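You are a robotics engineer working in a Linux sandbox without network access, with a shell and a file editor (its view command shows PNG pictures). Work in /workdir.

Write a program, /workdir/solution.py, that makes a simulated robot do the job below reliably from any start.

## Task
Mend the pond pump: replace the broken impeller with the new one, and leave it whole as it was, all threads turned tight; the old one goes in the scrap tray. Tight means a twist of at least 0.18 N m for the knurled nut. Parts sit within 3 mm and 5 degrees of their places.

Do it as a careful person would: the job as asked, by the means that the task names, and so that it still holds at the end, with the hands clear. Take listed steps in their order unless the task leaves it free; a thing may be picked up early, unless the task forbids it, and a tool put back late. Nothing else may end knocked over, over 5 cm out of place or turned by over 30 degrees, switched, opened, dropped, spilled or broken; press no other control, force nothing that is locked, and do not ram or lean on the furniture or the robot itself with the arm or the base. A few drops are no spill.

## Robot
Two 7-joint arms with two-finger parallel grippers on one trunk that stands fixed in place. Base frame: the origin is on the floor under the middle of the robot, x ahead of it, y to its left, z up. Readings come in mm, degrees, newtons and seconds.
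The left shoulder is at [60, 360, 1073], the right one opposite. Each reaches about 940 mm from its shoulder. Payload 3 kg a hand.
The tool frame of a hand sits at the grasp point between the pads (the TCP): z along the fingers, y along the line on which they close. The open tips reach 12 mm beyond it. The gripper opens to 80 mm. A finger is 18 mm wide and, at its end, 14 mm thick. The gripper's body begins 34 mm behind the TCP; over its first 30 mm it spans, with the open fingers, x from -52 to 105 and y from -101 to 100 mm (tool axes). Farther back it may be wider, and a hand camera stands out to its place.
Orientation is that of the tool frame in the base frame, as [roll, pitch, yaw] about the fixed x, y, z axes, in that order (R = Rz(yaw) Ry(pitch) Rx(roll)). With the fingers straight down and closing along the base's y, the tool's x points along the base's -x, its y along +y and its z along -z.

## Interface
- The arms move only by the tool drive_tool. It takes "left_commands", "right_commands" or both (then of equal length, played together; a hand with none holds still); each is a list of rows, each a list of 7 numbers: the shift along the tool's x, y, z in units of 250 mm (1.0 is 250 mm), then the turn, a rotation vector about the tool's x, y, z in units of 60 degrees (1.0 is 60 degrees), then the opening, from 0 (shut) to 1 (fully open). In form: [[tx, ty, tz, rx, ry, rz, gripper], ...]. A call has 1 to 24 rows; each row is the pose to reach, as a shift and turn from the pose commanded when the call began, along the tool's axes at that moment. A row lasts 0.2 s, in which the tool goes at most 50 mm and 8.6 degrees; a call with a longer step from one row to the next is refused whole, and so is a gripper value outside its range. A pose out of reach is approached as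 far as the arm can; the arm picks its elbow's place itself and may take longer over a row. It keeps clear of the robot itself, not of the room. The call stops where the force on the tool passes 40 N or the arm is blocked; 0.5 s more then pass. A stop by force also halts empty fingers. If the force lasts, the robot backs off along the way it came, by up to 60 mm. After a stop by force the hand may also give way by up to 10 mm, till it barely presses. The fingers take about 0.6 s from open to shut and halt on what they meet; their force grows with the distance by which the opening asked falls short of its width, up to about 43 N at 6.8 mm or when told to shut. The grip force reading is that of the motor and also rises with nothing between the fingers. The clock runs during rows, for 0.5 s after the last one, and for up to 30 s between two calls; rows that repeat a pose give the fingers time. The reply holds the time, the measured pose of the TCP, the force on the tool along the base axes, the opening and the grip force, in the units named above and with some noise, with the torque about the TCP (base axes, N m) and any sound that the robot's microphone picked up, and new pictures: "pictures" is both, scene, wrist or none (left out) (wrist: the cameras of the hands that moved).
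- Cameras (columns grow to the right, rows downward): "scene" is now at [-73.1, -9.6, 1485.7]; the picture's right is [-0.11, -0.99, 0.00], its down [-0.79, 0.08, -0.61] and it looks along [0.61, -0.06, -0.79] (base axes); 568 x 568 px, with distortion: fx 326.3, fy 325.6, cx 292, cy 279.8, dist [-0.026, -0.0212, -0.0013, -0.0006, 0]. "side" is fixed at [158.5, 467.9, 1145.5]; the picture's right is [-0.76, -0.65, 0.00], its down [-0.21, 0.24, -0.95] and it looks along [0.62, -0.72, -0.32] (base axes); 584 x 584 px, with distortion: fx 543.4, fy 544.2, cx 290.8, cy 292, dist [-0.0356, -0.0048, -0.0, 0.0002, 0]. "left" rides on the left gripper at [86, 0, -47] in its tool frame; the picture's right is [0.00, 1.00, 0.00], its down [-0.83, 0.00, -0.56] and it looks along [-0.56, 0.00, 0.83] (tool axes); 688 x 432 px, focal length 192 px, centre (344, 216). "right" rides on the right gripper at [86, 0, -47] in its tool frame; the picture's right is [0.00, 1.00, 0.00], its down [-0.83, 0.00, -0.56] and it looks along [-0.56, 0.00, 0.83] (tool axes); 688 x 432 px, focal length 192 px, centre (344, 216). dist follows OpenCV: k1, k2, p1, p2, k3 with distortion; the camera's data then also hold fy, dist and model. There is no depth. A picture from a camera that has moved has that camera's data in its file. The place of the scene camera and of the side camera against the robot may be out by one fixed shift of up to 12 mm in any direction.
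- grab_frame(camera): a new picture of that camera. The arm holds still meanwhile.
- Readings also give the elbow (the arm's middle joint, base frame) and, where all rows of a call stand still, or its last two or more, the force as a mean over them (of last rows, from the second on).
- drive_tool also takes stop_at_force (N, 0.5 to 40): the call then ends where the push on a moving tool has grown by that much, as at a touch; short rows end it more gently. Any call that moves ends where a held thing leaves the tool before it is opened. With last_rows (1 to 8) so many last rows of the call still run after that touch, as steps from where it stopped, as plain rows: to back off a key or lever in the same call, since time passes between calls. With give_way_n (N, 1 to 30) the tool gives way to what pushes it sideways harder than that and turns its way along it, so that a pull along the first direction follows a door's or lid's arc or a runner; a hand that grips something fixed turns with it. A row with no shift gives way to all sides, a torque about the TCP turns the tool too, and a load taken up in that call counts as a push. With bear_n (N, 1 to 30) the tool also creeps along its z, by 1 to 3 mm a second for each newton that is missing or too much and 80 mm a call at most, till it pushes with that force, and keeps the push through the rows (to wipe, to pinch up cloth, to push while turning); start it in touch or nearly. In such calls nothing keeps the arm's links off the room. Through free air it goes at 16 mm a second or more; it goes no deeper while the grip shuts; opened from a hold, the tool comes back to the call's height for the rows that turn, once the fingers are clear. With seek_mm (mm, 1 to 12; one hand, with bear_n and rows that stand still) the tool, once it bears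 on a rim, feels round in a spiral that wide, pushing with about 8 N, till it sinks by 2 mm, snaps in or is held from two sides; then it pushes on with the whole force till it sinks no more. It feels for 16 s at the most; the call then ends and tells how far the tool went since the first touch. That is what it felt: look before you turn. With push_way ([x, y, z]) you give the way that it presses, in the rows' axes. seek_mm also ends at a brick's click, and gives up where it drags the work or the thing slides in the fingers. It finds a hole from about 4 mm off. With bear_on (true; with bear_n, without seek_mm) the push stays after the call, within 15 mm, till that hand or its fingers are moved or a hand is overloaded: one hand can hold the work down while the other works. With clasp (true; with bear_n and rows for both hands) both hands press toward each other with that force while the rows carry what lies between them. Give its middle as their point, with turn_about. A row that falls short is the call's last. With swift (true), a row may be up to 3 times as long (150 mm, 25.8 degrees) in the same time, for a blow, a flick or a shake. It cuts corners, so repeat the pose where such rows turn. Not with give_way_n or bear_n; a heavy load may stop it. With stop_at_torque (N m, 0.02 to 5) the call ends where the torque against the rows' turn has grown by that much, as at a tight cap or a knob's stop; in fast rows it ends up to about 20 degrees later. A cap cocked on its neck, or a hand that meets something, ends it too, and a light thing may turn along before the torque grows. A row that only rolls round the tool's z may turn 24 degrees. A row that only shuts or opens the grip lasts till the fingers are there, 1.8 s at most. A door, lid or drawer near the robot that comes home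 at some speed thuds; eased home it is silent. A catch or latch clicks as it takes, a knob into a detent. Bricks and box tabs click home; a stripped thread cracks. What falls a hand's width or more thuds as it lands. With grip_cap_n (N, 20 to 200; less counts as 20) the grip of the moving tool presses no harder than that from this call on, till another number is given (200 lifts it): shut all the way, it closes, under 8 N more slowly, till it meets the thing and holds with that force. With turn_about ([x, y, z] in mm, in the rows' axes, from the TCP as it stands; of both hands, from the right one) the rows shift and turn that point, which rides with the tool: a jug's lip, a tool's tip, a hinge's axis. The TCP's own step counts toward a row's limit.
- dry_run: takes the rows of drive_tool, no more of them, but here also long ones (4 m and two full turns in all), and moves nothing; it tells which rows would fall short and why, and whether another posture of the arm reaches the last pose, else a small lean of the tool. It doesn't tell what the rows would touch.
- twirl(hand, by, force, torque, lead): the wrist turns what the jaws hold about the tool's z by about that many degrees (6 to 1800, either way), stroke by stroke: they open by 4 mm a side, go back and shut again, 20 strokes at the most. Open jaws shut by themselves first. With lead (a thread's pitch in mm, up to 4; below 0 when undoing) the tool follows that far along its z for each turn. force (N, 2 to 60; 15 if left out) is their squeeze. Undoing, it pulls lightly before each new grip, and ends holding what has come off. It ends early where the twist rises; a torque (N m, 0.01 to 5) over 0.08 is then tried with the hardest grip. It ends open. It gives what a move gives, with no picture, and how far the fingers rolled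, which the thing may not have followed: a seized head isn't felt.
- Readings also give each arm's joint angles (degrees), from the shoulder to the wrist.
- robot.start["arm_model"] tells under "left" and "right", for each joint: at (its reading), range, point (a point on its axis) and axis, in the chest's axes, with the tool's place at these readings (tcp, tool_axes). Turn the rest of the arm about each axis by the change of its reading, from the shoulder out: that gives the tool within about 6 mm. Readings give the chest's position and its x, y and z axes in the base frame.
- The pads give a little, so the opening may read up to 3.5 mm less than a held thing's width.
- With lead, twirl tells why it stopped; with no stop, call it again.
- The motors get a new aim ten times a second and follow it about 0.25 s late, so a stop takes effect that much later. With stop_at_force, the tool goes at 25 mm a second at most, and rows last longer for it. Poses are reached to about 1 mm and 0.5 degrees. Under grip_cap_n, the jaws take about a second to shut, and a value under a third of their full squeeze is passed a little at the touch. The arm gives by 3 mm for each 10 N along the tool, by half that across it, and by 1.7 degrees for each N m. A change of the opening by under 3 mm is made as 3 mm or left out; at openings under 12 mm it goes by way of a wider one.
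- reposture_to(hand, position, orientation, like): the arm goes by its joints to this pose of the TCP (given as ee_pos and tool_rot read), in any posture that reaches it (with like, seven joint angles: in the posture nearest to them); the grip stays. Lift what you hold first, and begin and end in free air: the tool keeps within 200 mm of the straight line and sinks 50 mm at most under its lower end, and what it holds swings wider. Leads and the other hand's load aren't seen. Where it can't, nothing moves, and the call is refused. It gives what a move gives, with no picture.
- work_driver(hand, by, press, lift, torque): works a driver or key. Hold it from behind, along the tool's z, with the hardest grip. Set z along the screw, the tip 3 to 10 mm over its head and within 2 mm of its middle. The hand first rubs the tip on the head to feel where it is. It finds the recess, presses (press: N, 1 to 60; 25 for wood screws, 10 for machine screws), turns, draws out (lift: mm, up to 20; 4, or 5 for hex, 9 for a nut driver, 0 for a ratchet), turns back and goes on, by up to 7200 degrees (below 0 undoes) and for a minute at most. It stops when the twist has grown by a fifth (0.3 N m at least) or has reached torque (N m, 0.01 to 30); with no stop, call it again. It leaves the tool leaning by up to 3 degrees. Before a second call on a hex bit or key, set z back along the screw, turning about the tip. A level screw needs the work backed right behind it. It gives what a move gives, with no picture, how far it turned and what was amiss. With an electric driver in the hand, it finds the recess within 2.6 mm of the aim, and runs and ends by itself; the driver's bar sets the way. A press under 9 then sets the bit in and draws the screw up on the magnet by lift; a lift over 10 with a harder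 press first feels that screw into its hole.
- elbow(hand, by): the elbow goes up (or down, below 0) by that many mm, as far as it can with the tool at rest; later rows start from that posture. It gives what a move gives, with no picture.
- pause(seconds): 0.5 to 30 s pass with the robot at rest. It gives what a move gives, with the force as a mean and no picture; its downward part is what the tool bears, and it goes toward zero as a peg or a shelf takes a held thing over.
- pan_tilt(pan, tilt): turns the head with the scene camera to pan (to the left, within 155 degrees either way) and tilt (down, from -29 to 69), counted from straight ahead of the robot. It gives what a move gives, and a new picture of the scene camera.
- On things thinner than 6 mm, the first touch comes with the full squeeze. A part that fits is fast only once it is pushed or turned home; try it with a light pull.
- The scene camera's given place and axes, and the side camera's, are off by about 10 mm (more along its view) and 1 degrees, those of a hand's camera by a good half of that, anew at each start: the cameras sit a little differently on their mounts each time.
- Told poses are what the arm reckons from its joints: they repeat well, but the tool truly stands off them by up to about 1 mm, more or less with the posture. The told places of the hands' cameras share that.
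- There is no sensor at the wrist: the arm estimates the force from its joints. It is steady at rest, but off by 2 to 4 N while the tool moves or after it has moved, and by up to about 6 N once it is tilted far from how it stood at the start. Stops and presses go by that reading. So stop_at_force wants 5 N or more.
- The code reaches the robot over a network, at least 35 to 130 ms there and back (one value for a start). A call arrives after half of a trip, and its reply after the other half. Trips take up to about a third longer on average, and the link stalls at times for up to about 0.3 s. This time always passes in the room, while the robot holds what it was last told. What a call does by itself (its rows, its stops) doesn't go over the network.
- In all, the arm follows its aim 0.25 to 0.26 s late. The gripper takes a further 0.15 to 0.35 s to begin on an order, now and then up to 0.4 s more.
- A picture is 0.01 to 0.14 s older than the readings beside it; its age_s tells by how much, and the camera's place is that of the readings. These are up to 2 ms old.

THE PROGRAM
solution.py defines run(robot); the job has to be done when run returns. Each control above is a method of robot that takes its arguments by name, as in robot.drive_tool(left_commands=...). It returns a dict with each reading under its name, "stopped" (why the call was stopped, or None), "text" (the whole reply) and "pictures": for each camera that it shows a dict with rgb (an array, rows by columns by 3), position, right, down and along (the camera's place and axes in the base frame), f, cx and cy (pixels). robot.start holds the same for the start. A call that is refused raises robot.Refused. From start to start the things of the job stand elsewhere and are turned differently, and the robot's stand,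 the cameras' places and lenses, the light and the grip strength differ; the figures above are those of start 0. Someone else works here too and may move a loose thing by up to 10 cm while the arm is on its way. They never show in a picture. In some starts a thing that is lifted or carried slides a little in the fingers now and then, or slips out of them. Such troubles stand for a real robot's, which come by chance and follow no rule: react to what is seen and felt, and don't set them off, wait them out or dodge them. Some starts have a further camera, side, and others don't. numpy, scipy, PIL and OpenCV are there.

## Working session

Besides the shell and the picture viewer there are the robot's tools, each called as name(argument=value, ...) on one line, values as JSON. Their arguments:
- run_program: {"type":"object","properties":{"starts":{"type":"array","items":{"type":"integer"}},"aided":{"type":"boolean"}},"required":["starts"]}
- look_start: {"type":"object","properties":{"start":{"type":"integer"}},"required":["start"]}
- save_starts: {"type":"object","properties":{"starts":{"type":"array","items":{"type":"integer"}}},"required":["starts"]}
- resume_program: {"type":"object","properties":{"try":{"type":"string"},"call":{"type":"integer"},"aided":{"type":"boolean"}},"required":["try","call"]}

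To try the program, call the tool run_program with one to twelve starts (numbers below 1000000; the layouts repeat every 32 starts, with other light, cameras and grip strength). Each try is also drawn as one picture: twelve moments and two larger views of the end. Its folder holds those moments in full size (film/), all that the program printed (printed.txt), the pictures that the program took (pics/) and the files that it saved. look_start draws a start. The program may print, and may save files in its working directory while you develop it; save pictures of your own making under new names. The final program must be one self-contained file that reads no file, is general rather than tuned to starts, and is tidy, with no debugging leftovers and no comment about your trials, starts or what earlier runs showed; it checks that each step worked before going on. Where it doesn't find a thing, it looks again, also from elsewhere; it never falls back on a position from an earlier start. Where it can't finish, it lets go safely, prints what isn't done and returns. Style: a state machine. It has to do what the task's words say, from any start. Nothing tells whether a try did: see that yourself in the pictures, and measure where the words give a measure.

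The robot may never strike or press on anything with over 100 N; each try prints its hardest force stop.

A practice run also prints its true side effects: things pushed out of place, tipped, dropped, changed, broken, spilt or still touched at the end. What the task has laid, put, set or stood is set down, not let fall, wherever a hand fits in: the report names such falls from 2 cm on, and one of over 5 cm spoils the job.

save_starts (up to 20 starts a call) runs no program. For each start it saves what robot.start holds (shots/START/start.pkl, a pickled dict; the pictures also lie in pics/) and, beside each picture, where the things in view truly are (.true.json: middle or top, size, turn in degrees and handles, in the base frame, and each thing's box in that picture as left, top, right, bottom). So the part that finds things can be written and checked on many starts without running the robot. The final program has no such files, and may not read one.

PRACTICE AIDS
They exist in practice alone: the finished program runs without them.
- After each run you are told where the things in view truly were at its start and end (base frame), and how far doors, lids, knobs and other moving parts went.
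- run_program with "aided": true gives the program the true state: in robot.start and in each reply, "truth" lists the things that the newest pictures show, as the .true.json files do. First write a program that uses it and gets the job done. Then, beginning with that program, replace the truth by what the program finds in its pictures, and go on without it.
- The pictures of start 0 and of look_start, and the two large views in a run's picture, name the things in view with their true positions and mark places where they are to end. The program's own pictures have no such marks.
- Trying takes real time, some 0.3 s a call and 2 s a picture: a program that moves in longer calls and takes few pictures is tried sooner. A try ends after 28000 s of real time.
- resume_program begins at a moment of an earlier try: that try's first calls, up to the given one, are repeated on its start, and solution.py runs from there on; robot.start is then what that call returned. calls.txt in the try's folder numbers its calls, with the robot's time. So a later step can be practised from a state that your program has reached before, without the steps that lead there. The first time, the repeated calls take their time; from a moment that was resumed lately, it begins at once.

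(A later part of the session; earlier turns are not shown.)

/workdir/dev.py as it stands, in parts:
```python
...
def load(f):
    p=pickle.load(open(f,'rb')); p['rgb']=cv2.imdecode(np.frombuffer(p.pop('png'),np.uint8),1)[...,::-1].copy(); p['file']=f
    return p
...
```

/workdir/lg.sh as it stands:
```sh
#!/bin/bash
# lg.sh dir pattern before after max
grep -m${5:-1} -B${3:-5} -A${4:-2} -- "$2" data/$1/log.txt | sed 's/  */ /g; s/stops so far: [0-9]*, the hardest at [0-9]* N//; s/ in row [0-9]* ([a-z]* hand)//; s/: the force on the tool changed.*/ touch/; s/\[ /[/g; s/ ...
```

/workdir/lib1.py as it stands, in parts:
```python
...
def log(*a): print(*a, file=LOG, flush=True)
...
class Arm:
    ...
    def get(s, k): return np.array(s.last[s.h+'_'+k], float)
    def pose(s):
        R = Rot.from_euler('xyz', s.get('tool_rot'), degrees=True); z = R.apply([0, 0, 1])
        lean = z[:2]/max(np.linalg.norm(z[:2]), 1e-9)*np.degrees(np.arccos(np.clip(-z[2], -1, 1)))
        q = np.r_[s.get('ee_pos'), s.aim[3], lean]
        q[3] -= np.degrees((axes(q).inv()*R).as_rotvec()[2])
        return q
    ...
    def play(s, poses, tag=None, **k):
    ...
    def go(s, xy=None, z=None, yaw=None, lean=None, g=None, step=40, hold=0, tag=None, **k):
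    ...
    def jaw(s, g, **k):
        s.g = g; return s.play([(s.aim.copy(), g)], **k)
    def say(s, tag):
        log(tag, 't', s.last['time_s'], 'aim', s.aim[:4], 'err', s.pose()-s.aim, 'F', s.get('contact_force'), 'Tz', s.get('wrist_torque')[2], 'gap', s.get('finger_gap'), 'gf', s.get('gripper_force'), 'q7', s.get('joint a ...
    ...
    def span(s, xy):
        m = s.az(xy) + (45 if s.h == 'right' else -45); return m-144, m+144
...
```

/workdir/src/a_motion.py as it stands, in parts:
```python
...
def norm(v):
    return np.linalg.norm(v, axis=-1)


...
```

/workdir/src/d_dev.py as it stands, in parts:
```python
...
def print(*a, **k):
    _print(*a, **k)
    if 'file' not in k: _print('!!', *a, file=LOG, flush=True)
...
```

```bash
cd /workdir && ./lg.sh 014_start1 'not tight' 44 0; echo; grep -h 'held \[' data/014*/log.txt | awk '{print}' | sed 's/\([0-9]\.[0-9]\)[0-9]*/\1/g' | tr '\n' ';' | sed 's/  */ /g'
```

```text
273 477s l nuts_on.let_go.jaws [688.2 170 840.1 -20.5 0.] e [0.2 0.1 -0.1 0 0.3 0.] F [-0.9 0.1 1.9] T 0.08 g 32.8
274 478s l nuts_on.let_go [688.2 170 864.1 -20.5 0.] e [0.1 0.1 0 0 0.3 0.] F [-0.8 0.1 1.] T -0.06 g 32.8
275 479s l nuts_on.screw_down.hover.travel [688.2 170 864.1 82.2 0.] e [0 -0.3 -0.3 0.4 0.2 0.2] F [-0.1 0.3 0.4] T 0.08 g 59.8
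276 480s l nuts_on.screw_down.hover.travel.look [688.9 169.9 885 82.2 0.] e [-0.3 0.6 0.2 0 0.2 0.2] F [0.5 1.2 -0.7] T 0.12 g 59.8
 pic 38 knurled nut [689, 170, 830] y-42 t0
 = hover knurled nut None
277 482s l nuts_on.screw_down.close_on [689 170 857 82.2 0.] e [0.2 0.4 -0.2 0 -0.3 0.3] F [0.2 -0.3 1.2] T 0.18 g 32.8
278 483s l nuts_on.screw_down.close_on [689 170 840 82.2 0.] e [0 -0.8 -0.3 0 -0.3 0.3] F [-0.1 -0.6 2.4] T 0.07 g 32.8
279 484s l nuts_on.screw_down.close_on.jaws [689 170 840 82.2 0.] e [-0.3 -0.7 -0.3 0 -0.3 0.3] F [-1.3 0 2.] T 0.0 g 25.0
280 489s l nuts_on.screw_down.stroke [689 170 839.2 -205.8 0.] e [0.3 -0.3 -0.6 0 -0 0.1] F [-0.7 0.9 1.7] T 0.11 g 25.0
281 490s l nuts_on.screw_down.stroke.jaws [689 170 839.2 -205.8 0.] e [0.3 -0.3 -0.6 0 -0 0.1] F [0 0.7 1.8] T 0.08 g 33.0
282 493s l nuts_on.screw_down.stroke [689 170 839.2 82.2 0.] e [0.3 0 -0.1 0.2 -0.1 0.3] F [0.2 0.3 0.1] T 0.02 g 33.0
283 494s l nuts_on.screw_down.stroke.jaws [689 170 839.2 82.2 0.] e [-0.1 -0.6 -0.8 0 -0.1 0.2] F [-0.9 0.4 0.7] T -0.04 g 24.8
284 500s l nuts_on.screw_down.stroke [689 170 838.4 -205.8 0.] e [0.3 -0.4 -0.6 -0.1 -0.1 0.] F [-0.2 0.1 1.9] T 0.18 g 24.7
285 501s l nuts_on.screw_down.stroke.jaws [689 170 838.4 -205.8 0.] e [0.3 -0.4 -0.6 0 -0.1 0.1] F [0 0.3 1.8] T 0.2 g 32.6
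286 504s l nuts_on.screw_down.stroke [689 170 838.4 82.2 0.] e [-0.1 -0.1 -0.4 0.4 -0.1 0.1] F [0.3 0.7 -0.1] T -0.08 g 32.6
287 505s l nuts_on.screw_down.stroke.jaws [689 170 838.4 82.2 0.] e [0.1 -0.4 -0.8 0.1 0 0.] F [-1.1 0.2 0.3] T 0.05 g 24.7
288 509s l nuts_on.screw_down.stroke [689 170 837.6 -205.8 0.] e [0 -0.1 -0.6 0 -0 -0.] F [0.1 0.2 1.5] T 0.03 g 24.7
289 511s l nuts_on.screw_down.stroke.jaws [689 170 837.6 -205.8 0.] e [0.2 -0.1 -0.2 0 -0 -0.] F [-0.1 0.8 0.7] T 0.15 g 32.6
290 514s l nuts_on.screw_down.stroke [689 170 837.6 82.2 0.] e [-0.1 -0.4 -0.1 0.3 -0.2 0.2] F [0.2 0.5 1.3] T 0.11 g 32.6
291 515s l nuts_on.screw_down.stroke.jaws [689 170 837.6 82.2 0.] e [-0.2 -0.5 -0.5 0 -0.2 0.1] F [0.7 0.4 1.7] T 0.04 g 25.2
292 519s l nuts_on.screw_down.stroke [689 170 836.8 -205.8 0.] e [0.4 -0.3 -0.5 -0.2 -0 0.1] F [-1.2 1.8 0.4] T 0.16 g 25.2
293 520s l nuts_on.screw_down.stroke.jaws [689 170 836.8 -205.8 0.] e [0.4 -0.4 -0.5 -0.1 0 0.1] F [-0.7 0.5 0.5] T 0.15 g 33.2
294 523s l nuts_on.screw_down.stroke [689 170 836.8 82.2 0.] e [0.3 -0.3 -0.4 0.3 -0.3 -0.1] F [-0.1 -0.1 1.4] T 0.07 g 33.2
295 524s l nuts_on.screw_down.stroke.jaws [689 170 836.8 82.2 0.] e [-0.1 -0.2 -0.3 0.1 -0.3 -0.1] F [0.4 0 1.] T 0.04 g 24.7
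296 527s l nuts_on.screw_down.stroke [689 170 836 -205.8 0.] e [0.2 -0.2 -0.4 -0.3 -0 0.1] F [0 1.1 2.3] T 0.14 g 24.5
297 528s l nuts_on.screw_down.stroke.jaws [689 170 836 -205.8 0.] e [0.3 -0.3 -0.4 -0.2 -0 0.1] F [-0.1 0.2 2.3] T 0.16 g 32.5
298 531s l nuts_on.screw_down.stroke [689 170 836 82.2 0.] e [0.1 -0.5 -0 0.6 -0.3 0.1] F [-1.7 0.7 1.1] T 0.14 g 32.5
299 532s l nuts_on.screw_down.stroke.jaws [689 170 836 82.2 0.] e [-0.1 -0.7 0.2 -0.1 -0.3 0.1] F [-2.7 0.8 0.7] T 0.15 g 24.8
300 536s l nuts_on.screw_down.stroke [689 170 835.2 -205.8 0.] e [0.5 -0.3 0.1 -0.4 -0 0.] F [1 2.3 1.3] T 0.08 g 24.8
301 537s l nuts_on.screw_down.stroke.jaws [689 170 835.2 -205.8 0.] e [0.5 -0.3 0.1 -0.2 -0 -0.] F [-0.3 1.1 1.5] T 0.11 g 33.0
302 540s l nuts_on.screw_down.stroke [689 170 835.2 82.2 0.] e [0.4 -0.6 -0.1 0.6 -0.3 -0.] F [-1 0.5 1.2] T 0.1 g 33.0
303 541s l nuts_on.screw_down.stroke.jaws [689 170 835.2 82.2 0.] e [0 -0.5 -0.3 -0.2 -0.3 -0.1] F [-1.5 1 1.3] T 0.19 g 24.8
304 544s l nuts_on.screw_down.stroke [689 170 834.4 -205.8 0.] e [0.5 0 -0.2 -0.1 -0.2 0.] F [0.8 1.3 1.4] T 0.25 g 24.8
305 545s l nuts_on.screw_down.stroke.jaws [689 170 834.4 -205.8 0.] e [0.5 -0.1 -0.2 0 -0.2 0.] F [0.5 -0.1 1.4] T 0.26 g 32.8
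306 548s l nuts_on.screw_down.stroke [689 170 834.4 82.2 0.] e [0.3 0.3 -0.1 0.4 -0.1 0.3] F [-1.3 0.8 1.1] T 0.05 g 32.8
307 549s l nuts_on.screw_down.stroke.jaws [689 170 834.4 82.2 0.] e [0 0 -0.2 0.1 -0.1 0.2] F [0 0.8 1.5] T 0.25 g 24.7
308 550s l nuts_on.screw_down.stroke [689 170 834.3 38.2 0.] e [-0.2 -0.1 -0.3 -0.1 -0 0.2] F [-0.5 0.9 1.1] T 0.18 g 24.7
309 620s l nuts_on.screw_down [689 170 834.3 38.2 0.] e [0.5 0.4 0 -25.4 -0.3 -0.] F [-0.7 1.2 1.5] T 0.01 g 38.8 fingers rolled: 720.0 strokes: 8
310 621s l nuts_on.screw_down [689.5 170.4 858 12.8 -0.3] e [-0.7 0 -0.2 0 0 -0.] F [-0.2 -0.7 0.1] T 0.11 g 38.8
311 622s l nuts_on.screw_down.top_of.jaws [689.5 170.4 858 12.8 -0.3] e [-0.6 -0.1 -0.1 0 0 -0.] F [-0.3 -0.8 0.3] T 0.11 g 0.0
312 624s l nuts_on.screw_down.top_of.feel_down [689.5 170.4 840.5 12.8 -0.3] e [-0.1 -0.2 4.5 0 0 -0.] F [-0.6 -0.1 2.3] T 0.08 g 0.0 stopped touch
313 625s l nuts_on.screw_down.top_of [689.5 170.4 860 12.8 -0.3] e [0.1 0.1 -0.1 0 0 -0.] F [-0.7 0.1 0.1] T -0.02 g 0.0
 = top_of knurled nut 0.0
!! Trying to turn the nuts tight: a nut is not tight yet.

 held [-0.5 0. ] -1.1 0.2 0; held [0.8 0. ] 1.2 -0.3 0; held [0.2 0. ] 0.5 -0.2 1; held [-0. 0.] 1.1 -0.7 1; held [-0. 0.] 0.4 0.1 1; held [0.2 0. ] 0.5 0.2 0; held [-0. 0.] 0.1 0.6 0; held [0. 0.] -0.7 -0.1 0; held [0.4 0. ] 0.8 -0.2 0; held [-0.3 0. ] -1.0 -0.2 0; held [0.7 0. ] 0.8 0.7 0; held [0.5 0. ] 1.1 0.2 1; held [0.7 0. ] 0.4 0.6 0; held [0.5 0. ] 0.6 0.7 0; held [0. 0.] -0.1 1.0 0; held [-0.8 0. ] -0.7 0.0 0; held [-0.9 0. ] -0.7 0.5 0; held [-1.1 0. ] -0.5 -0.6 0; held [-0.5 0. ] -1.0 0.8 0; held [0.8 0. ] 1.3 -0.2 0; held [0.4 0. ] 0.8 -0.5 0; held [-0.2 0. ] 0.2 1.5 1; held [0.5 0. ] -0.1 0.2 0; held [0.1 0. ] 0.3 0.8 0; held [-0.2 0. ] -1.1 1.1 0; held [-0.7 0. ] -0.4 0.1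 0; held [-0.7 0. ] 0.5 -0.2 1; held [-0.3 0. ] -0.7 0.2 0; held [0.2 0. ] -1.0 0.0 0; held [0.4 0. ] 0.2 0.3 0; held [0. 0.] -0.4 0.5 2;
```

```bash
cd /workdir && python3 - <<'E'
import pickle,glob,numpy as np
for d in sorted(glob.glob('data/014*')):
    g=[];Y=[]
    for f in sorted(glob.glob(d+'/*.pkl')):
        p=pickle.load(open(f,'rb'))
        if p['held']: g.append(p['read'][p['cam']+'_gripper_force'])
        if 'screw_down' in p['tag'] or 'look_at_pump' in p['tag'] and p['tag'].startswith(('nuts_on','pump_back')):
            h=[t for t in p['truth'] if t['name']=='pump housing'][0]
            row=[]
            for k in range(3):
                q=p['parts'][2+k]
                c=[t for t in p['truth'] if t['name']=='knurled nut' and t['centre'][2]>800 and np.linalg.norm(np.array(t['centre'][:2])-q['xy'])<8]
                if c: row.append(f"{(c[0]['yaw']-h['yaw'])%360:.0f}"+('^' if c[0]['centre'][2]>826 else ''))
            Y.append(f"h{h['yaw']:.0f}:"+','.join(row))
    print(d,np.round(np.median(g)),' '.join(Y))
E
grep -h 'torque grew' data/014*/log.txt | sed 's/  */ /g' | cut -c1-170 | head -20; grep -h -o 'heard: [a-z, ]*' data/014*/log.txt | sed 's/ stop.*//' | sort | uniq -c; grep -c 'since the first touch' data/014*/log.txt | tr '\n' ' '; ./lg.sh 014_start9 'not between' 5 0;  ./lg.sh 014_start26 'fingers missed' 5 0
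```

```text
data/014_start0 nan 
data/014_start1 40.0 h-85: h-85:43^ h-86:25 h-86:23 h-86:23,44^ h-87:23,27 h-87:23,25 h-87:23,24 h-87:23,22 h-87:23,22 h-87:23,22,53^ h-89:23,22,34 h-88:23,22,33 h-89:24,22,33
data/014_start13 34.0 h-79: h-79:70^ h-79:54 h-79:54,44^ h-79:55,29 h-79:54,20 h-80:55,19 h-80:55,19 h-80:55,19,50^ h-80:54,18,29 h-80:54,18,24
data/014_start2 nan 
data/014_start22 41.0 h-121: h-121:
data/014_start24 nan 
data/014_start26 38.0 h-82: h-82: h-82:12^ h-82:351 h-82:352,47^ h-82:351,28 h-82:352,20 h-82:351,19 h-82:352,19 h-82:352,18
data/014_start3 nan 
data/014_start4 40.0 h-104: h-104:255^ h-105:234 h-105:232 h-105:232 h-105:232,47^ h-105:232,32 h-105:232,32,351^ h-105:232,32,336
data/014_start5 nan 
data/014_start7 35.0 h-65: h-65:288^ h-66:270 h-66:261 h-66:261,316^ h-66:261,302 h-66:261,302,316^ h-67:261,303,297 h-67:261,302,295 h-67:261,302,289 h-67:261,302,288 h-68:261,303,287 h-68:261,303,287 h-68:
data/014_start9 40.0 h-98: h-98:40^ h-98:185^ h-98:25 h-98:25,41^ h-98:25,24 h-98:25,28 h-98:25,28,51^ h-98:25,28,34 h-97:
351 666s l nuts_on.screw_down.stroke [ 683. 241. 835.2 -199.8 0. ] e [-0.7 0. -0.2 88.4 -0.2 -0.1] F [-0.4 0.1 -1.4] T 0.08 g 25.1 stopped in row 9 (left hand): the torqu
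374 772s l nuts_on.screw_down.stroke [681. 242. 834.3 44.2 0. ] e [ 0.1 -0.6 -0.3 30.3 -0. -0. ] F [-1.1 -0.4 -0.4] T -0.13 g 24.8 stopped in row 2 (left hand): the torqu
378 776s l nuts_on.screw_down.stroke [681.1 241.4 833.9 57.9 0. ] e [ 0. 0.5 -0.3 11.2 0.1 0. ] F [ 0.1 -0.8 0.1] T 0.12 g 24.8 stopped in row 2 (left hand): the torque g
418 1002s l nuts_on.screw_down.stroke [684. 241. 834.3 8.2 0. ] e [-0.1 0.1 0.5 59.5 0.1 -0. ] F [-0.6 -1.2 1.4] T 0.14 g 24.8 stopped in row 2 (left hand): the torque gr
423 1006s l nuts_on.screw_down.stroke [683.9 241.1 834.6 28.7 0. ] e [-0.2 -0.3 -0.1 37.1 0.1 -0. ] F [ 1.5 -4.4 -1.2] T -0.04 g 25.0 stopped in row 3 (left hand): the to
343 645s r nuts_on.screw_down.stroke [738. -17. 834.3 27.9 0. ] e [ -0.6 0.6 0.2 117.9 0.1 0.1] F [0.3 1.1 0.3] T -0.13 g 24.6 stops so far: 4, the hardest at 52 N stoppe
348 650s r nuts_on.screw_down.stroke [737.4 -16.4 834.2 97.9 0. ] e [-0.3 0. 0.1 79.5 0.1 -0. ] F [-0.3 0.9 2. ] T -0.3 g 24.6 stops so far: 4, the hardest at 52 N stoppe
353 656s r nuts_on.screw_down.stroke [737.1 -16.4 834.1 136.4 0. ] e [ 0.2 -0.1 0.4 71.2 0.1 -0.1] F [-0.7 -0.1 0.1] T -0.26 g 24.8 stops so far: 4, the hardest at 52 N s
358 661s r nuts_on.screw_down.stroke [737.3 -16.5 834.3 144.7 0. ] e [ 0.1 0.1 0.2 61.5 0.1 -0. ] F [-1. 1. 0.1] T -0.16 g 24.8 stops so far: 4, the hardest at 52 N stopp
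513 1214s r nuts_on.screw_down.stroke [ 727. -106. 834.3 129.8 0. ] e [ 0.3 -0.3 -0.2 72.4 -0.1 0.1] F [0.1 0.8 1.7] T -0.3 g 24.8 stops so far: 4, the hardest at 52 N st
518 1219s r nuts_on.screw_down.stroke [ 727.3 -106.3 833.9 137.5 0. ] e [ 0.1 0. 0.3 66.3 -0.1 0.1] F [-0.4 1.6 0.9] T -0.1 g 24.8 stops so far: 4, the hardest at 52 N st
523 1224s r nuts_on.screw_down.stroke [ 727.4 -106.3 834. 143.5 0. ] e [-0.1 0. 0.4 56.2 -0.1 0.1] F [0.9 3. 1. ] T -0.36 g 25.1 stops so far: 4, the hardest at 52 N stop
528 1229s r nuts_on.screw_down.stroke [ 727.3 -106.3 834.2 153.7 0. ] e [-0.2 0.3 0.1 51.2 -0.1 0. ] F [2. 1.4 0.1] T -0.07 g 24.6 stops so far: 4, the hardest at 52 N st
547 1301s r nuts_on.screw_down.stroke [ 727. -106. 834.3 57.8 0. ] e [ -0.5 -0.4 0. 146.2 -0.1 0. ] F [ 0.8 -1.3 -0.9] T -0.19 g 24.8 stops so far: 4, the hardest at 52 N
552 1306s r nuts_on.screw_down.stroke [ 726.5 -106.4 833.9 63.7 0. ] e [ 0.3 0.4 0.2 102.9 -0. 0.1] F [0.6 0.5 0. ] T -0.24 g 25.1 stops so far: 4, the hardest at 52 N st
557 1312s r nuts_on.screw_down.stroke [ 726.8 -106. 833.8 106.9 0. ] e [-0.1 -0.1 0.1 56.8 0.1 0.1] F [1.5 0.9 0.3] T -0.27 g 25.2 stops so far: 4, the hardest at 52 N st
562 1317s r nuts_on.screw_down.stroke [ 726.7 -106.1 833.7 153.1 0. ] e [ 0. -0.4 0.3 47.7 -0. -0.1] F [ 2.3 -3.1 -0.6] T -0.04 g 25.1 stops so far: 4, the hardest at 52 
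567 1322s r nuts_on.screw_down.stroke [ 726.7 -106.5 833.9 162.1 0. ] e [-0.1 0. -0.1 40.4 0.1 -0. ] F [ 0.6 -1. -1.6] T -0.12 g 25.1 stops so far: 4, the hardest at 52 N
572 1326s r nuts_on.screw_down.stroke [ 726.6 -106.5 833.7 169.5 0. ] e [ 0.3 0.2 0.2 30.1 0.1 0.1] F [ 0.8 0.1 -0.3] T -0.21 g 24.9 stops so far: 4, the hardest at 52 N 
591 1408s r nuts_on.screw_down.stroke [ 727. -107. 834.3 129.8 0. ] e [-0.6 -0.3 0.3 72.3 0. 0.1] F [0.1 1.8 0.9] T 0.1 g 24.6 stops so far: 4, the hardest at 52 N stoppe
     13 heard: pop
      5 heard: snap
      2 heard: thud
      1 heard: thud, thud
data/014_start0/log.txt:0 data/014_start1/log.txt:0 data/014_start13/log.txt:0 data/014_start2/log.txt:0 data/014_start22/log.txt:0 data/014_start24/log.txt:0 data/014_start26/log.txt:0 data/014_start3/log.txt:0 data/014_start4/log.txt:0 data/014_start5/log.txt:0 data/014_start7/log.txt:0 data/014_start9/log.txt:0 298 541s l nuts_on.screw_down.stroke [786 157 839.2 -204.5 0.] e [0.2 2.5 11.6 41 0.1 -0.4] F [-0.1 -0.7 1.8] T 0.08 g 0.0 stopped: the held thing left the tool; the commanded pose is now the measured one
299 542s l nuts_on.screw_down.stroke.jaws [786.2 159.5 850.8 -163.5 0.1] e [0 0 0 0.1 0 0.] F [-0.1 -0.7 1.2] T 0.07 g 33.0
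300 543s l nuts_on.screw_down.stroke [786.2 159.5 850.8 -163.5 0.] e [0 0 0.1 0.1 -0 -0.] F [-0.2 -0.4 1.7] T -0.1 g 33.0
301 546s l nuts_on.screw_down.stroke [786.2 159.5 850.8 83.5 0.] e [0.5 1.3 0.6 -0.9 -0.3 0.1] F [1.2 -1 -2.5] T 0.01 g 33.0
302 547s l nuts_on.screw_down.stroke.jaws [786.2 159.5 850.8 83.5 0.] e [0.5 1.2 0.6 -1 -0.3 0.1] F [2.2 -0.4 -2.4] T 0.06 g 0.0
!! Trying to turn the nuts tight: the nut is not between the fingers.
 pic 36 
 = hover knurled nut None
252 448s l nuts_on.pick.close_on [641 500 775 13.6 0.] e [-0.7 0.5 0.3 0.3 -0.1 -0.4] F [1.2 -0.8 -0.7] T -0.06 g 43.0
253 450s l nuts_on.pick.close_on [641 500 758 13.6 0.] e [-0.8 0.5 0.7 0.2 -0.1 -0.4] F [-0.4 -0.8 1.] T -0.21 g 43.0
254 451s l nuts_on.pick.close_on.jaws [641 500 758 13.6 0.] e [-0.9 0.5 0.7 0.3 -0.1 -0.4] F [-0.5 -0.8 1.] T -0.21 g 0.0
!! Trying to turn the nuts tight: the fingers missed the knurled nut.
numpy/_core/fromnumeric.py:3860: RuntimeWarning: Mean of empty slice.
  return _methods._mean(a, axis=axis, dtype=dtype,
numpy/_core/_methods.py:144: RuntimeWarning: invalid value encountered in scalar divide
  ret = ret.dtype.type(ret / rcount)
```

```bash
cd /workdir && W=200; grep -A22 'new_in.pick.hover' data/014_start3/log.txt | sed 's/  */ /g; s/ T [-0-9.]*//; s/stopped in.*/touch/' | cut -c1-200 | head -30; echo; tail -32 data/014_start24/log.txt | head -0; grep -A22 'new_in.pick.hover' data/014_start24/log.txt | sed 's/  */ /g; s/ T [-0-9.]*//; s/stopped in.*/touch/' | cut -c1-200 | head -28; ./lg.sh 014_start2 'landed on' 6 0
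```

```text
227 412s l new_in.pick.hover.travel [ 543.8 -259.2 885.1 -52. 0. ] e [-0.6 0.8 -0.5 -0.1 -0. 0.2] F [-0.1 -0.7 1.9] g 60.0
228 414s l new_in.pick.hover.travel [ 543.8 -259.2 885.1 -197.8 0. ] e [ 1.1 0.5 0.7 -0.4 -0. 0.2] F [-0.7 0.3 0. ] g 60.0
229 417s l new_in.pick.hover.travel.look [ 845. 108. 849. -197.8 -15. ] e [ 0. 0.3 -0.4 -0.3 0. 0.1] F [-0.5 -1.3 0.5] g 60.0
 pic 33 new impeller [794, 29, 761] y173 t70
230 418s l new_in.pick.hover.search.look_over.travel [ 807.5 120.1 848.9 -197.8 0. ] e [ 0.6 -0.7 0.2 -0.2 0. -0.1] F [-0.7 0.4 1.2] g 80.0
231 420s l new_in.pick.hover.search.look_over.travel [807.5 120.1 848.9 -17.8 0. ] e [ 0.7 -0.6 0.2 0.5 0.2 -0. ] F [-0.3 1. 1.4] g 80.0
232 422s l new_in.pick.hover.search.look_over.travel.look [806.4 120.4 920. -17.8 0. ] e [ 0.5 -0.1 0.8 0.1 0.3 0. ] F [-1.2 -0.4 0.7] g 80.0
 pic 34 
233 424s l new_in.pick.hover.search.sight.look_over.travel [ 806.5 120.4 920.2 -189.3 0. ] e [-0.2 -0.6 -0.4 -0.4 -0.1 0.1] F [-0.9 -0.7 0.4] g 80.0
234 426s l new_in.pick.hover.search.sight.look_over.travel.look [ 773.6 38.2 933. -189.3 0. ] e [-0.3 -0.4 0. 0.1 -0.2 0.1] F [-0.3 -0.5 1.9] g 80.0
 pic 35 
235 427s l new_in.pick.hover.search.sight.look_over.travel [773.5 38.1 933. -69.3 0. ] e [ 0.3 -0.2 -0.2 0.3 0.1 0.2] F [ 0.3 -1.1 1.3] g 80.0
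236 428s l new_in.pick.hover.search.sight.look_over.travel.look [773.6 38.2 933. -69.3 0. ] e [ 0. -0.4 0. -0.2 0.1 0.2] F [ 0.2 -1.1 1. ] g 80.0
 pic 36 
237 430s l new_in.pick.hover.search.sight.look_over.travel [773.6 38.1 933. 50.7 0. ] e [-0.5 -0.2 0.5 0.3 0. 0.1] F [-1.1 -0.5 0.1] g 80.0
238 431s l new_in.pick.hover.search.sight.look_over.travel.look [773.6 38.2 933. 50.7 0. ] e [ 0.1 -0.1 0.2 -0.3 0. 0.1] F [-0.9 -0.3 -0.1] g 80.0
 pic 37 
239 434s l new_in.pick.hover.search.sight.look_over.travel [ 773.6 38.2 933.1 -189.3 0. ] e [-0.3 -0.3 0.4 -0.6 -0.2 -0.1] F [ 0.3 -1. 1.7] g 80.0
240 435s l new_in.pick.hover.search.sight.look_over.travel.look [ 776.4 36.9 880. -189.3 0. ] e [-0.3 0.2 -0.6 -0.1 -0.1 -0.1] F [-0.2 0.8 1. ] g 80.0
 pic 38 
241 436s l new_in.pick.hover.search.sight.look_over.travel [776.3 37. 879.8 -69.3 0. ] e [ 0.2 -0.6 0.7 0.5 0.2 -0.1] F [-1.1 0.1 1.3] g 80.0
242 438s l new_in.pick.hover.search.sight.look_over.travel.look [776.4 36.9 880. -69.3 0. ] e [ 0.1 -0.2 0.4 -0.1 0.2 -0.1] F [-1.1 0.3 0.9] g 80.0
 pic 39 
243 439s l new_in.pick.hover.search.sight.look_over.travel [776.4 36.9 880.1 50.7 0. ] e [ 0.4 -0.5 0.3 0.3 -0. 0.2] F [-0.8 0.4 0.8] g 80.0
244 440s l new_in.pick.hover.search.sight.look_over.travel.look [776.4 36.9 880. 50.7 0. ] e [ 0.2 -0.5 0.1 -0.2 -0. 0.2] F [-0.7 0.1 0.8] g 80.0
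 pic 40 
!! Traceback (most recent call last):
 File "solution.py", line 899, in run
 try: D.job.run()
 ~~~~~~~~~^^

215 383s l new_in.pick.hover.travel [ 523.8 -274.3 885.1 -53.8 0. ] e [ 5.9 -7.9 0.2 -0.1 11.4 0.1] F [ 0.4 2.6 -0.8] g 60.1 left hand out of reach, approached as far as the arm can: row 2 (row 2: the
216 385s l new_in.pick.hover.travel [ 523.8 -274.3 885.1 -194.8 0. ] e [ 5.2 -7.1 -0.2 0.4 -8.9 -7.4] F [-0.9 0.8 -0.6] g 60.1
217 389s l new_in.pick.hover.travel.look [ 905. 136. 849. -194.8 -39. ] e [ 10.4 -14.2 -22.5 7.5 -8.5 -10.8] F [1. 2.2 1. ] g 60.1
 pic 31 bottle of descaler [1221, 315, 840] y-102 t0
!! Trying to seat the new impeller: the left hand fell short.
218 390s l free_hand.jaws [ 915.4 121.8 826.5 -187.3 -47.5] e [ 0. -0.1 0.2 -0.1 0. 0. ] F [1. 2.2 1. ] g 67.9
219 392s l free_hand [ 915.4 121.8 900. -187.3 -47.5] e [-0.1 -0.2 -0.1 0. 0.1 0. ] F [ 1. 2.7 -1.6] g 67.9
220 393s l new_in.pick.hover.travel [ 905. 136. 859.2 -194.8 -39. ] e [-0.2 0.2 1.5 0.1 -0.1 -0.1] F [ 1.8 0.2 -0.6] g 60.1
221 394s l new_in.pick.hover.travel.look [ 905. 136. 849. -194.8 -39. ] e [-0.5 -0.1 -0.2 0.1 0. -0.1] F [-0.3 2.8 -0.9] g 60.1
 pic 32 
 = hover new impeller None
222 396s l new_in.pick.close_on [ 905. 136. 826. -194.8 -39. ] e [-0.4 -0.1 0.4 0.1 0. -0.1] F [0.8 1.9 1.5] g 44.0
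223 397s l new_in.pick.close_on [ 905. 136. 804. -194.8 -39. ] e [-0.2 -0.3 0.7 0.1 0. -0.1] F [ 2. 2.3 -0.9] g 44.0
224 399s l new_in.pick.close_on.jaws [ 905. 136. 804. -194.8 -39. ] e [-0.2 -0.2 0.5 0.1 0. 0. ] F [ 2. 2.6 -1.2] g 13.3
225 400s l new_in.pick [ 905. 136. 819. -194.8 -39. ] e [-0.3 0. 0.3 0.1 0. -0.1] F [ 1.6 1.1 -0.1] g 13.0
 = free_spot new impeller [ 552. -196.]
226 402s l new_in.put.travel [ 905. 136. 901. -194.8 -39. ] e [ 0. 0.3 0.3 0.2 0. -0.2] F [0.8 2.3 0.1] g 13.0
227 405s l new_in.put.travel [ 551.9 -195.9 901. -228.5 -39. ] e [ 0.1 -0.2 1. -0. 0. -0.3] F [ 1.2 1.7 -1.1] g 13.0
228 406s l new_in.put.travel [ 551.9 -195.9 820. -228.5 -39. ] e [-0.4 -0.1 1. -0. 0. -0.3] F [2. 2.9 0.2] g 13.0
229 408s l new_in.put.feel_down [ 551.9 -195.9 798. -228.5 -39. ] e [-0.2 -0.2 6.4 0.1 -0. -0.4] F [-0.5 2.3 0.3] g 13.0 touch
230 410s l new_in.put.let_go.jaws [ 551.9 -195.9 804.4 -228.5 -39. ] e [-0.2 -0.2 0. 0.1 0.1 -0.4] F [-0.4 2.2 0.4] g 34.1
231 411s l new_in.put.let_go [ 551.9 -195.9 833.4 -228.5 -39. ] e [-0.4 -0.2 -0.7 0.1 0.1 -0.4] F [ 1.6 0.7 -0.7] g 34.1
232 412s l new_in.look_at_pump.use.rest.travel [ 551.9 -195.9 960. -228.5 -39. ] e [ 0.5 -0.2 0.3 0.1 0.1 -0.4] F [1.1 2.3 1. ] g 34.1
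233 414s l new_in.look_at_pump.use.rest.travel [ 551.9 -195.9 960. -228.5 0. ] e [-0.7 -0.1 1. -0.2 0.1 -0.5] F [0.7 1.9 0.5] g 34.1
234 416s l new_in.look_at_pump.use.rest.travel [ 551.9 -195.9 960. 0. 0. ] e [-0.2 -0.6 0.1 0.2 -0. 0.2] F [ 0.1 1.5 -1.7] g 34.1
235 420s l new_in.look_at_pump.use.rest.travel [ 350. 290. 1050. 0. 0.] e [-0.1 -0.2 0. -0.1 -0. 0.3] F [ 0.5 -0.6 -1.2] g 34.1
236 423s r new_in.look_at_pump.look_over.travel.look [656.2 -83.1 885. 24.9 0. ] e [ 0.1 -1.4 -1.9 -0.3 -0.1 0.2] F [-0.6 0.5 -0.4] g 79.7
 pic 33 new impeller [552, -196, 774] y-120 t0
185 340s l cover_off.pick.hover.travel.look [688 24 809 -28 0.] e [0.1 -0.8 -0.7 -0.1 -0.1 0.1] F [-1.1 1.3 0.4] T 0.05 g 59.7
 pic 23 
 = hover pump cover None
186 342s l cover_off.pick.close_on [688 24 790 -28 0.] e [0.1 -0.6 -0.4 -0.1 -0.1 0.1] F [-1.2 1 0.2] T -0.08 g 53.7
187 343s l cover_off.pick.close_on [688 24 764 -28 0.] e [0.2 -0.8 10.7 0.4 0.3 -0.4] F [-2.5 0.7 2.9] T 0.1 g 53.7 stopped touch
188 345s l cover_off.pick.close_on [688 24 764 -28 0.] e [0.3 -0.4 10.2 0.3 0.5 -0.7] F [-1.1 1 0.8] T 0.0 g 53.7 stopped touch
!! Trying to take the cover off: the fingers landed on something beside the pump cover.
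```

```bash
cd /workdir && python3 - <<'E'
import pickle,glob,numpy as np
np.set_printoptions(precision=0,suppress=True,linewidth=200)
for d in ['data/014_start9']:
    for f in sorted(glob.glob(d+'/*.pkl'))[::3][:20]:
        p=pickle.load(open(f,'rb')); r=p['read']; h=p['cam']; print(p['call'],h,p['tag'][:22],np.array(r[h+'_ee_pos']),np.array(r[h+'_joint angles']),np.array(r[h+'_elbow']))
st=pickle.load(open('shots/0/start.pkl','rb'))
print({k:(v if not isinstance(v,list) or not isinstance(v[0],dict) else [j['range'] for j in v]) for k,v in st['arm_model']['left'].items()})
E
grep -B1 -m1 'fingers rolled' data/014_start13/log.txt | cut -c1-150; grep -n twirl runs/014_start13/calls.txt | head -2;  grep -m1 'joint 1' data/014_start9/log.txt | cut -c150-; python3 -c "
import pickle;print(pickle.load(open('/workdir/data/014_start9/v057_cage_on.pkl','rb'))['read']['text'])" | grep -v right_
cat > e10.py <<'E'

def run(robot):
    a = Arm(robot, 'left'); a.say('start'); xy=a.aim[:2].copy(); lo,hi=a.span(xy); a.aim[3]=lo+(a.aim[3]-lo)%360
    def nut(tag):
        r=robot.grab_frame(camera='left'); t=r['truth']
        n=[x for x in t if x['name']=='knurled nut' and np.linalg.norm(x['centre'][:2]-xy)<8]; h=[x for x in t if x['name']=='pump cover']
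        log(tag,'hand %.0f'%a.pose()[3],'nut',n and (n[0]['yaw']-h[0]['yaw'])%360,'pump',h[0]['yaw'],'T',a.get('wrist_torque')[2],'e %.1f'%(a.pose()[3]-a.aim[3]),'gap',a.get('finger_gap'),'gf',a.get('gripper_force'),'S' if a.last['stopped'] else '')
    def turn(by,rate,**k):
        n=int(np.ceil(abs(by)/rate)); a.play([(a.aim+np.r_[0,0,0,by*(i+1)/n,0,0],0) for i in range(n)],**k)
    nut('begin'); turn(-60,20); nut('pre')
    for i in range(20): turn(-3,3); nut('step')
    for th in (0.15,0.2,0.25,0.3,0.35):
        for rep in range(2):
            turn(45,15); nut('back'); turn(-8,4); turn(-72,3,stop_at_torque=th); nut(f'stop {th}')
            if a.aim[3]<lo+110: a.jaw(33); a.go(yaw=hi-60); a.jaw(0)
    for rate in (3,8,24,24):
        a.jaw(33); a.go(yaw=hi-70); a.jaw(0)
        turn(70,20); nut('back')
        for rep in range(3): turn(-72,rate); nut(f'rate {rate}')
    for i in range(8):
        a.jaw(33); a.go(yaw=-100+4*i); a.jaw(0); turn(-20,20); nut('jerk')
E
cat lib1.py e10.py > solution.py
```

```text
2 right survey.look [ 350. -290. 1050.] [ 10. -59.   6. 173.   2.  50.  13.] [-165. -390. 1308.]
7 left survey.calibrate.look_ [768. 129. 922.] [  -2.   48.   30.   74.  -25.   64. -153.] [ 346.  331. 1229.]
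13 left survey.calibrate.look_ [768. 129. 922.] [16. 44.  3. 74. -2. 62.  1.] [ 328.  279. 1240.]
27 left pump_near.look_at_pump [768. 129. 885.] [16. 47.  3. 75. -3. 58.  1.] [ 336.  277. 1227.]
38 left nuts_off.look_at_pump. [739. 139. 885.] [15. 41.  4. 86. -3. 53.  2.] [ 319.  284. 1257.]
85 left nuts_off.unscrew.hover [699. 170. 879.] [ -16.   41.   38.   99.  -31.   51. -171.] [ 320.  382. 1270.]
173 left cover_off.look_at_pump [739. 138. 884.] [20. 41. -2. 86.  2. 54. -1.] [ 316.  272. 1256.]
189 left old_out.pick.hover.tra [739. 138. 871.] [18. 42.  0. 86. -0. 52.  0.] [ 321.  275. 1251.]
208 right old_out.calibrate.look [ 649. -117.  860.] [ 12.  32.  11. 107.  -8.  42. -40.] [ 286. -295. 1300.]
213 right old_out.calibrate.look [ 667. -109.  885.] [ 20.  27.   2. 121.  -4.   8.   3.] [ 262. -283. 1318.]
233 left new_in.pick.hover.trav [882. 366. 850.] [ 153.  -72. -130.   59.  -57.   54. -159.] [ 371.  449. 1120.]
254 left new_in.show_to_pump.tr [740. 137. 902.] [ 157.  -59. -121.   82.  -52.   68.   25.] [ 357.  408. 1201.]
272 left cover_on.show_to_pump. [739. 138. 874.] [ 159.  -58. -126.   83.  -50.   64.   64.] [ 359.  401. 1198.]
288 left nuts_on.show_to_pump.t [786. 157. 870.] [ 161.  -68. -121.   68.  -57.   72.   20.] [ 376.  392. 1151.]
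340 left nuts_on.look_at_pump.l [739. 138. 885.] [ 154.  -67. -113.   82.  -63.   73.   28.] [ 365.  427. 1169.]
344 left nuts_on.pick.hover.tra [756. 506. 804.] [ 127.  -70. -121.   82.  -63.   65.   29.] [ 303.  567. 1142.]
398 left nuts_on.screw_down.hov [699. 170. 879.] [ 162.  -42. -139.   98.  -33.   53.  118.] [ 322.  390. 1266.]
416 left nuts_on.show_to_pump.t [731.  89. 870.] [ 162.  -64. -120.   79.  -56.   69.   30.] [ 370.  385. 1174.]
464 left pump_back.drag_pump.ho [738. 139. 879.] [ 155.  -64. -116.   82.  -59.   70.   68.] [ 364.  421. 1177.]
479 left cage_on.pick.hover.tra [715.  21. 890.] [164. -86. -91.  73. -86.  90.  30.] [ 386.  370. 1091.]
{'at': [19.22, 6.3, 4.6, 118.74, -0.61, 54.95, 24.18], 'range': [[-164.0, 164.0], [-99.0, 99.0], [-164.0, 164.0], [6.0, 174.0], [-164.0, 164.0], [-33.0, 179.0], [-209.0, 119.0]], 'point': [[60.0, 360.0, 0.0], [60.0, 360.0, 0.0], [92.7, 348.6, 314.1], [167.7, 315.4, 305.1], [498.3, 168.2, 152.3], [498.3, 168.2, 152.3], [578.6, 132.2, 45.3]], 'axis': [[0.0, 0.0, -1.0], [0.3292, 0.9442, 0.0], [-0.1036, 0.0361, -0.994], [0.4035, 0.915, -0.0088], [-0.7473, 0.3351, 0.5738], [0.4091, 0.9125, 0.0], [-0.0005, 0.0003, 1.0]], 'slides': [False, False, False, False, False, False, False], 'tcp': [578.7, 132.1, -54.7], 'tool_axes': [[-1.0, -0.0006, -0.0005], [-0.0006, 1.0, -0.0003], [0.0005, -0.0003, -1.0]]}
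301 552s l nuts_on.screw_down.stroke [748.  128.  834.3  36.4   0. ] e [-0.4  0.8  0.4 -0.3 -0.   0.2] F [-1.8  4.4  0.3] T -0.07 g 25.1
302 567s l nuts_on.screw_down [748.  128.  834.3  36.4   0. ] e [  0.6   1.    0.2 -77.7  -0.   -0. ] F [-0.5  3.3  0.3] T -0.06 g 39.7 fingers rolled
302:302 567.3 s twirl
357:357 723.5 s twirl
t of reach, approached as far as the arm can: row 3 (row 3: joint 1, 7 at its end (1 is at the shoulder); short by 10.
time_s: 1022.3
left_ee_pos: [714.8, 20.7, 865.4]
left_tool_rot: [179.9, 0.1, 153.0]
left_contact_force: [1.1, -0.1, -1.2]
left_mean force: [0.99, -0.06, -1.26]
left_wrist_torque: [-0.07, 0.21, 0.03]
left_finger_gap: 59.8
left_gripper_force: 0.1
left_joint angles: [163.6, -90.4, -89.5, 73.1, -90.7, 90.3, 29.7]
left_elbow: [386.1, 370.0, 1071.0]
left joints allow a turn about the tool's z of: [230.0, -80.0]
chest position: [-0.1, 0.0, 1073.1]
chest axes: [[1.0, 0.0, 0.0], [0.0, 1.0, 0.0], [0.0, 0.0, 1.0]]
head pan, tilt: [1.5, 37.4]
```

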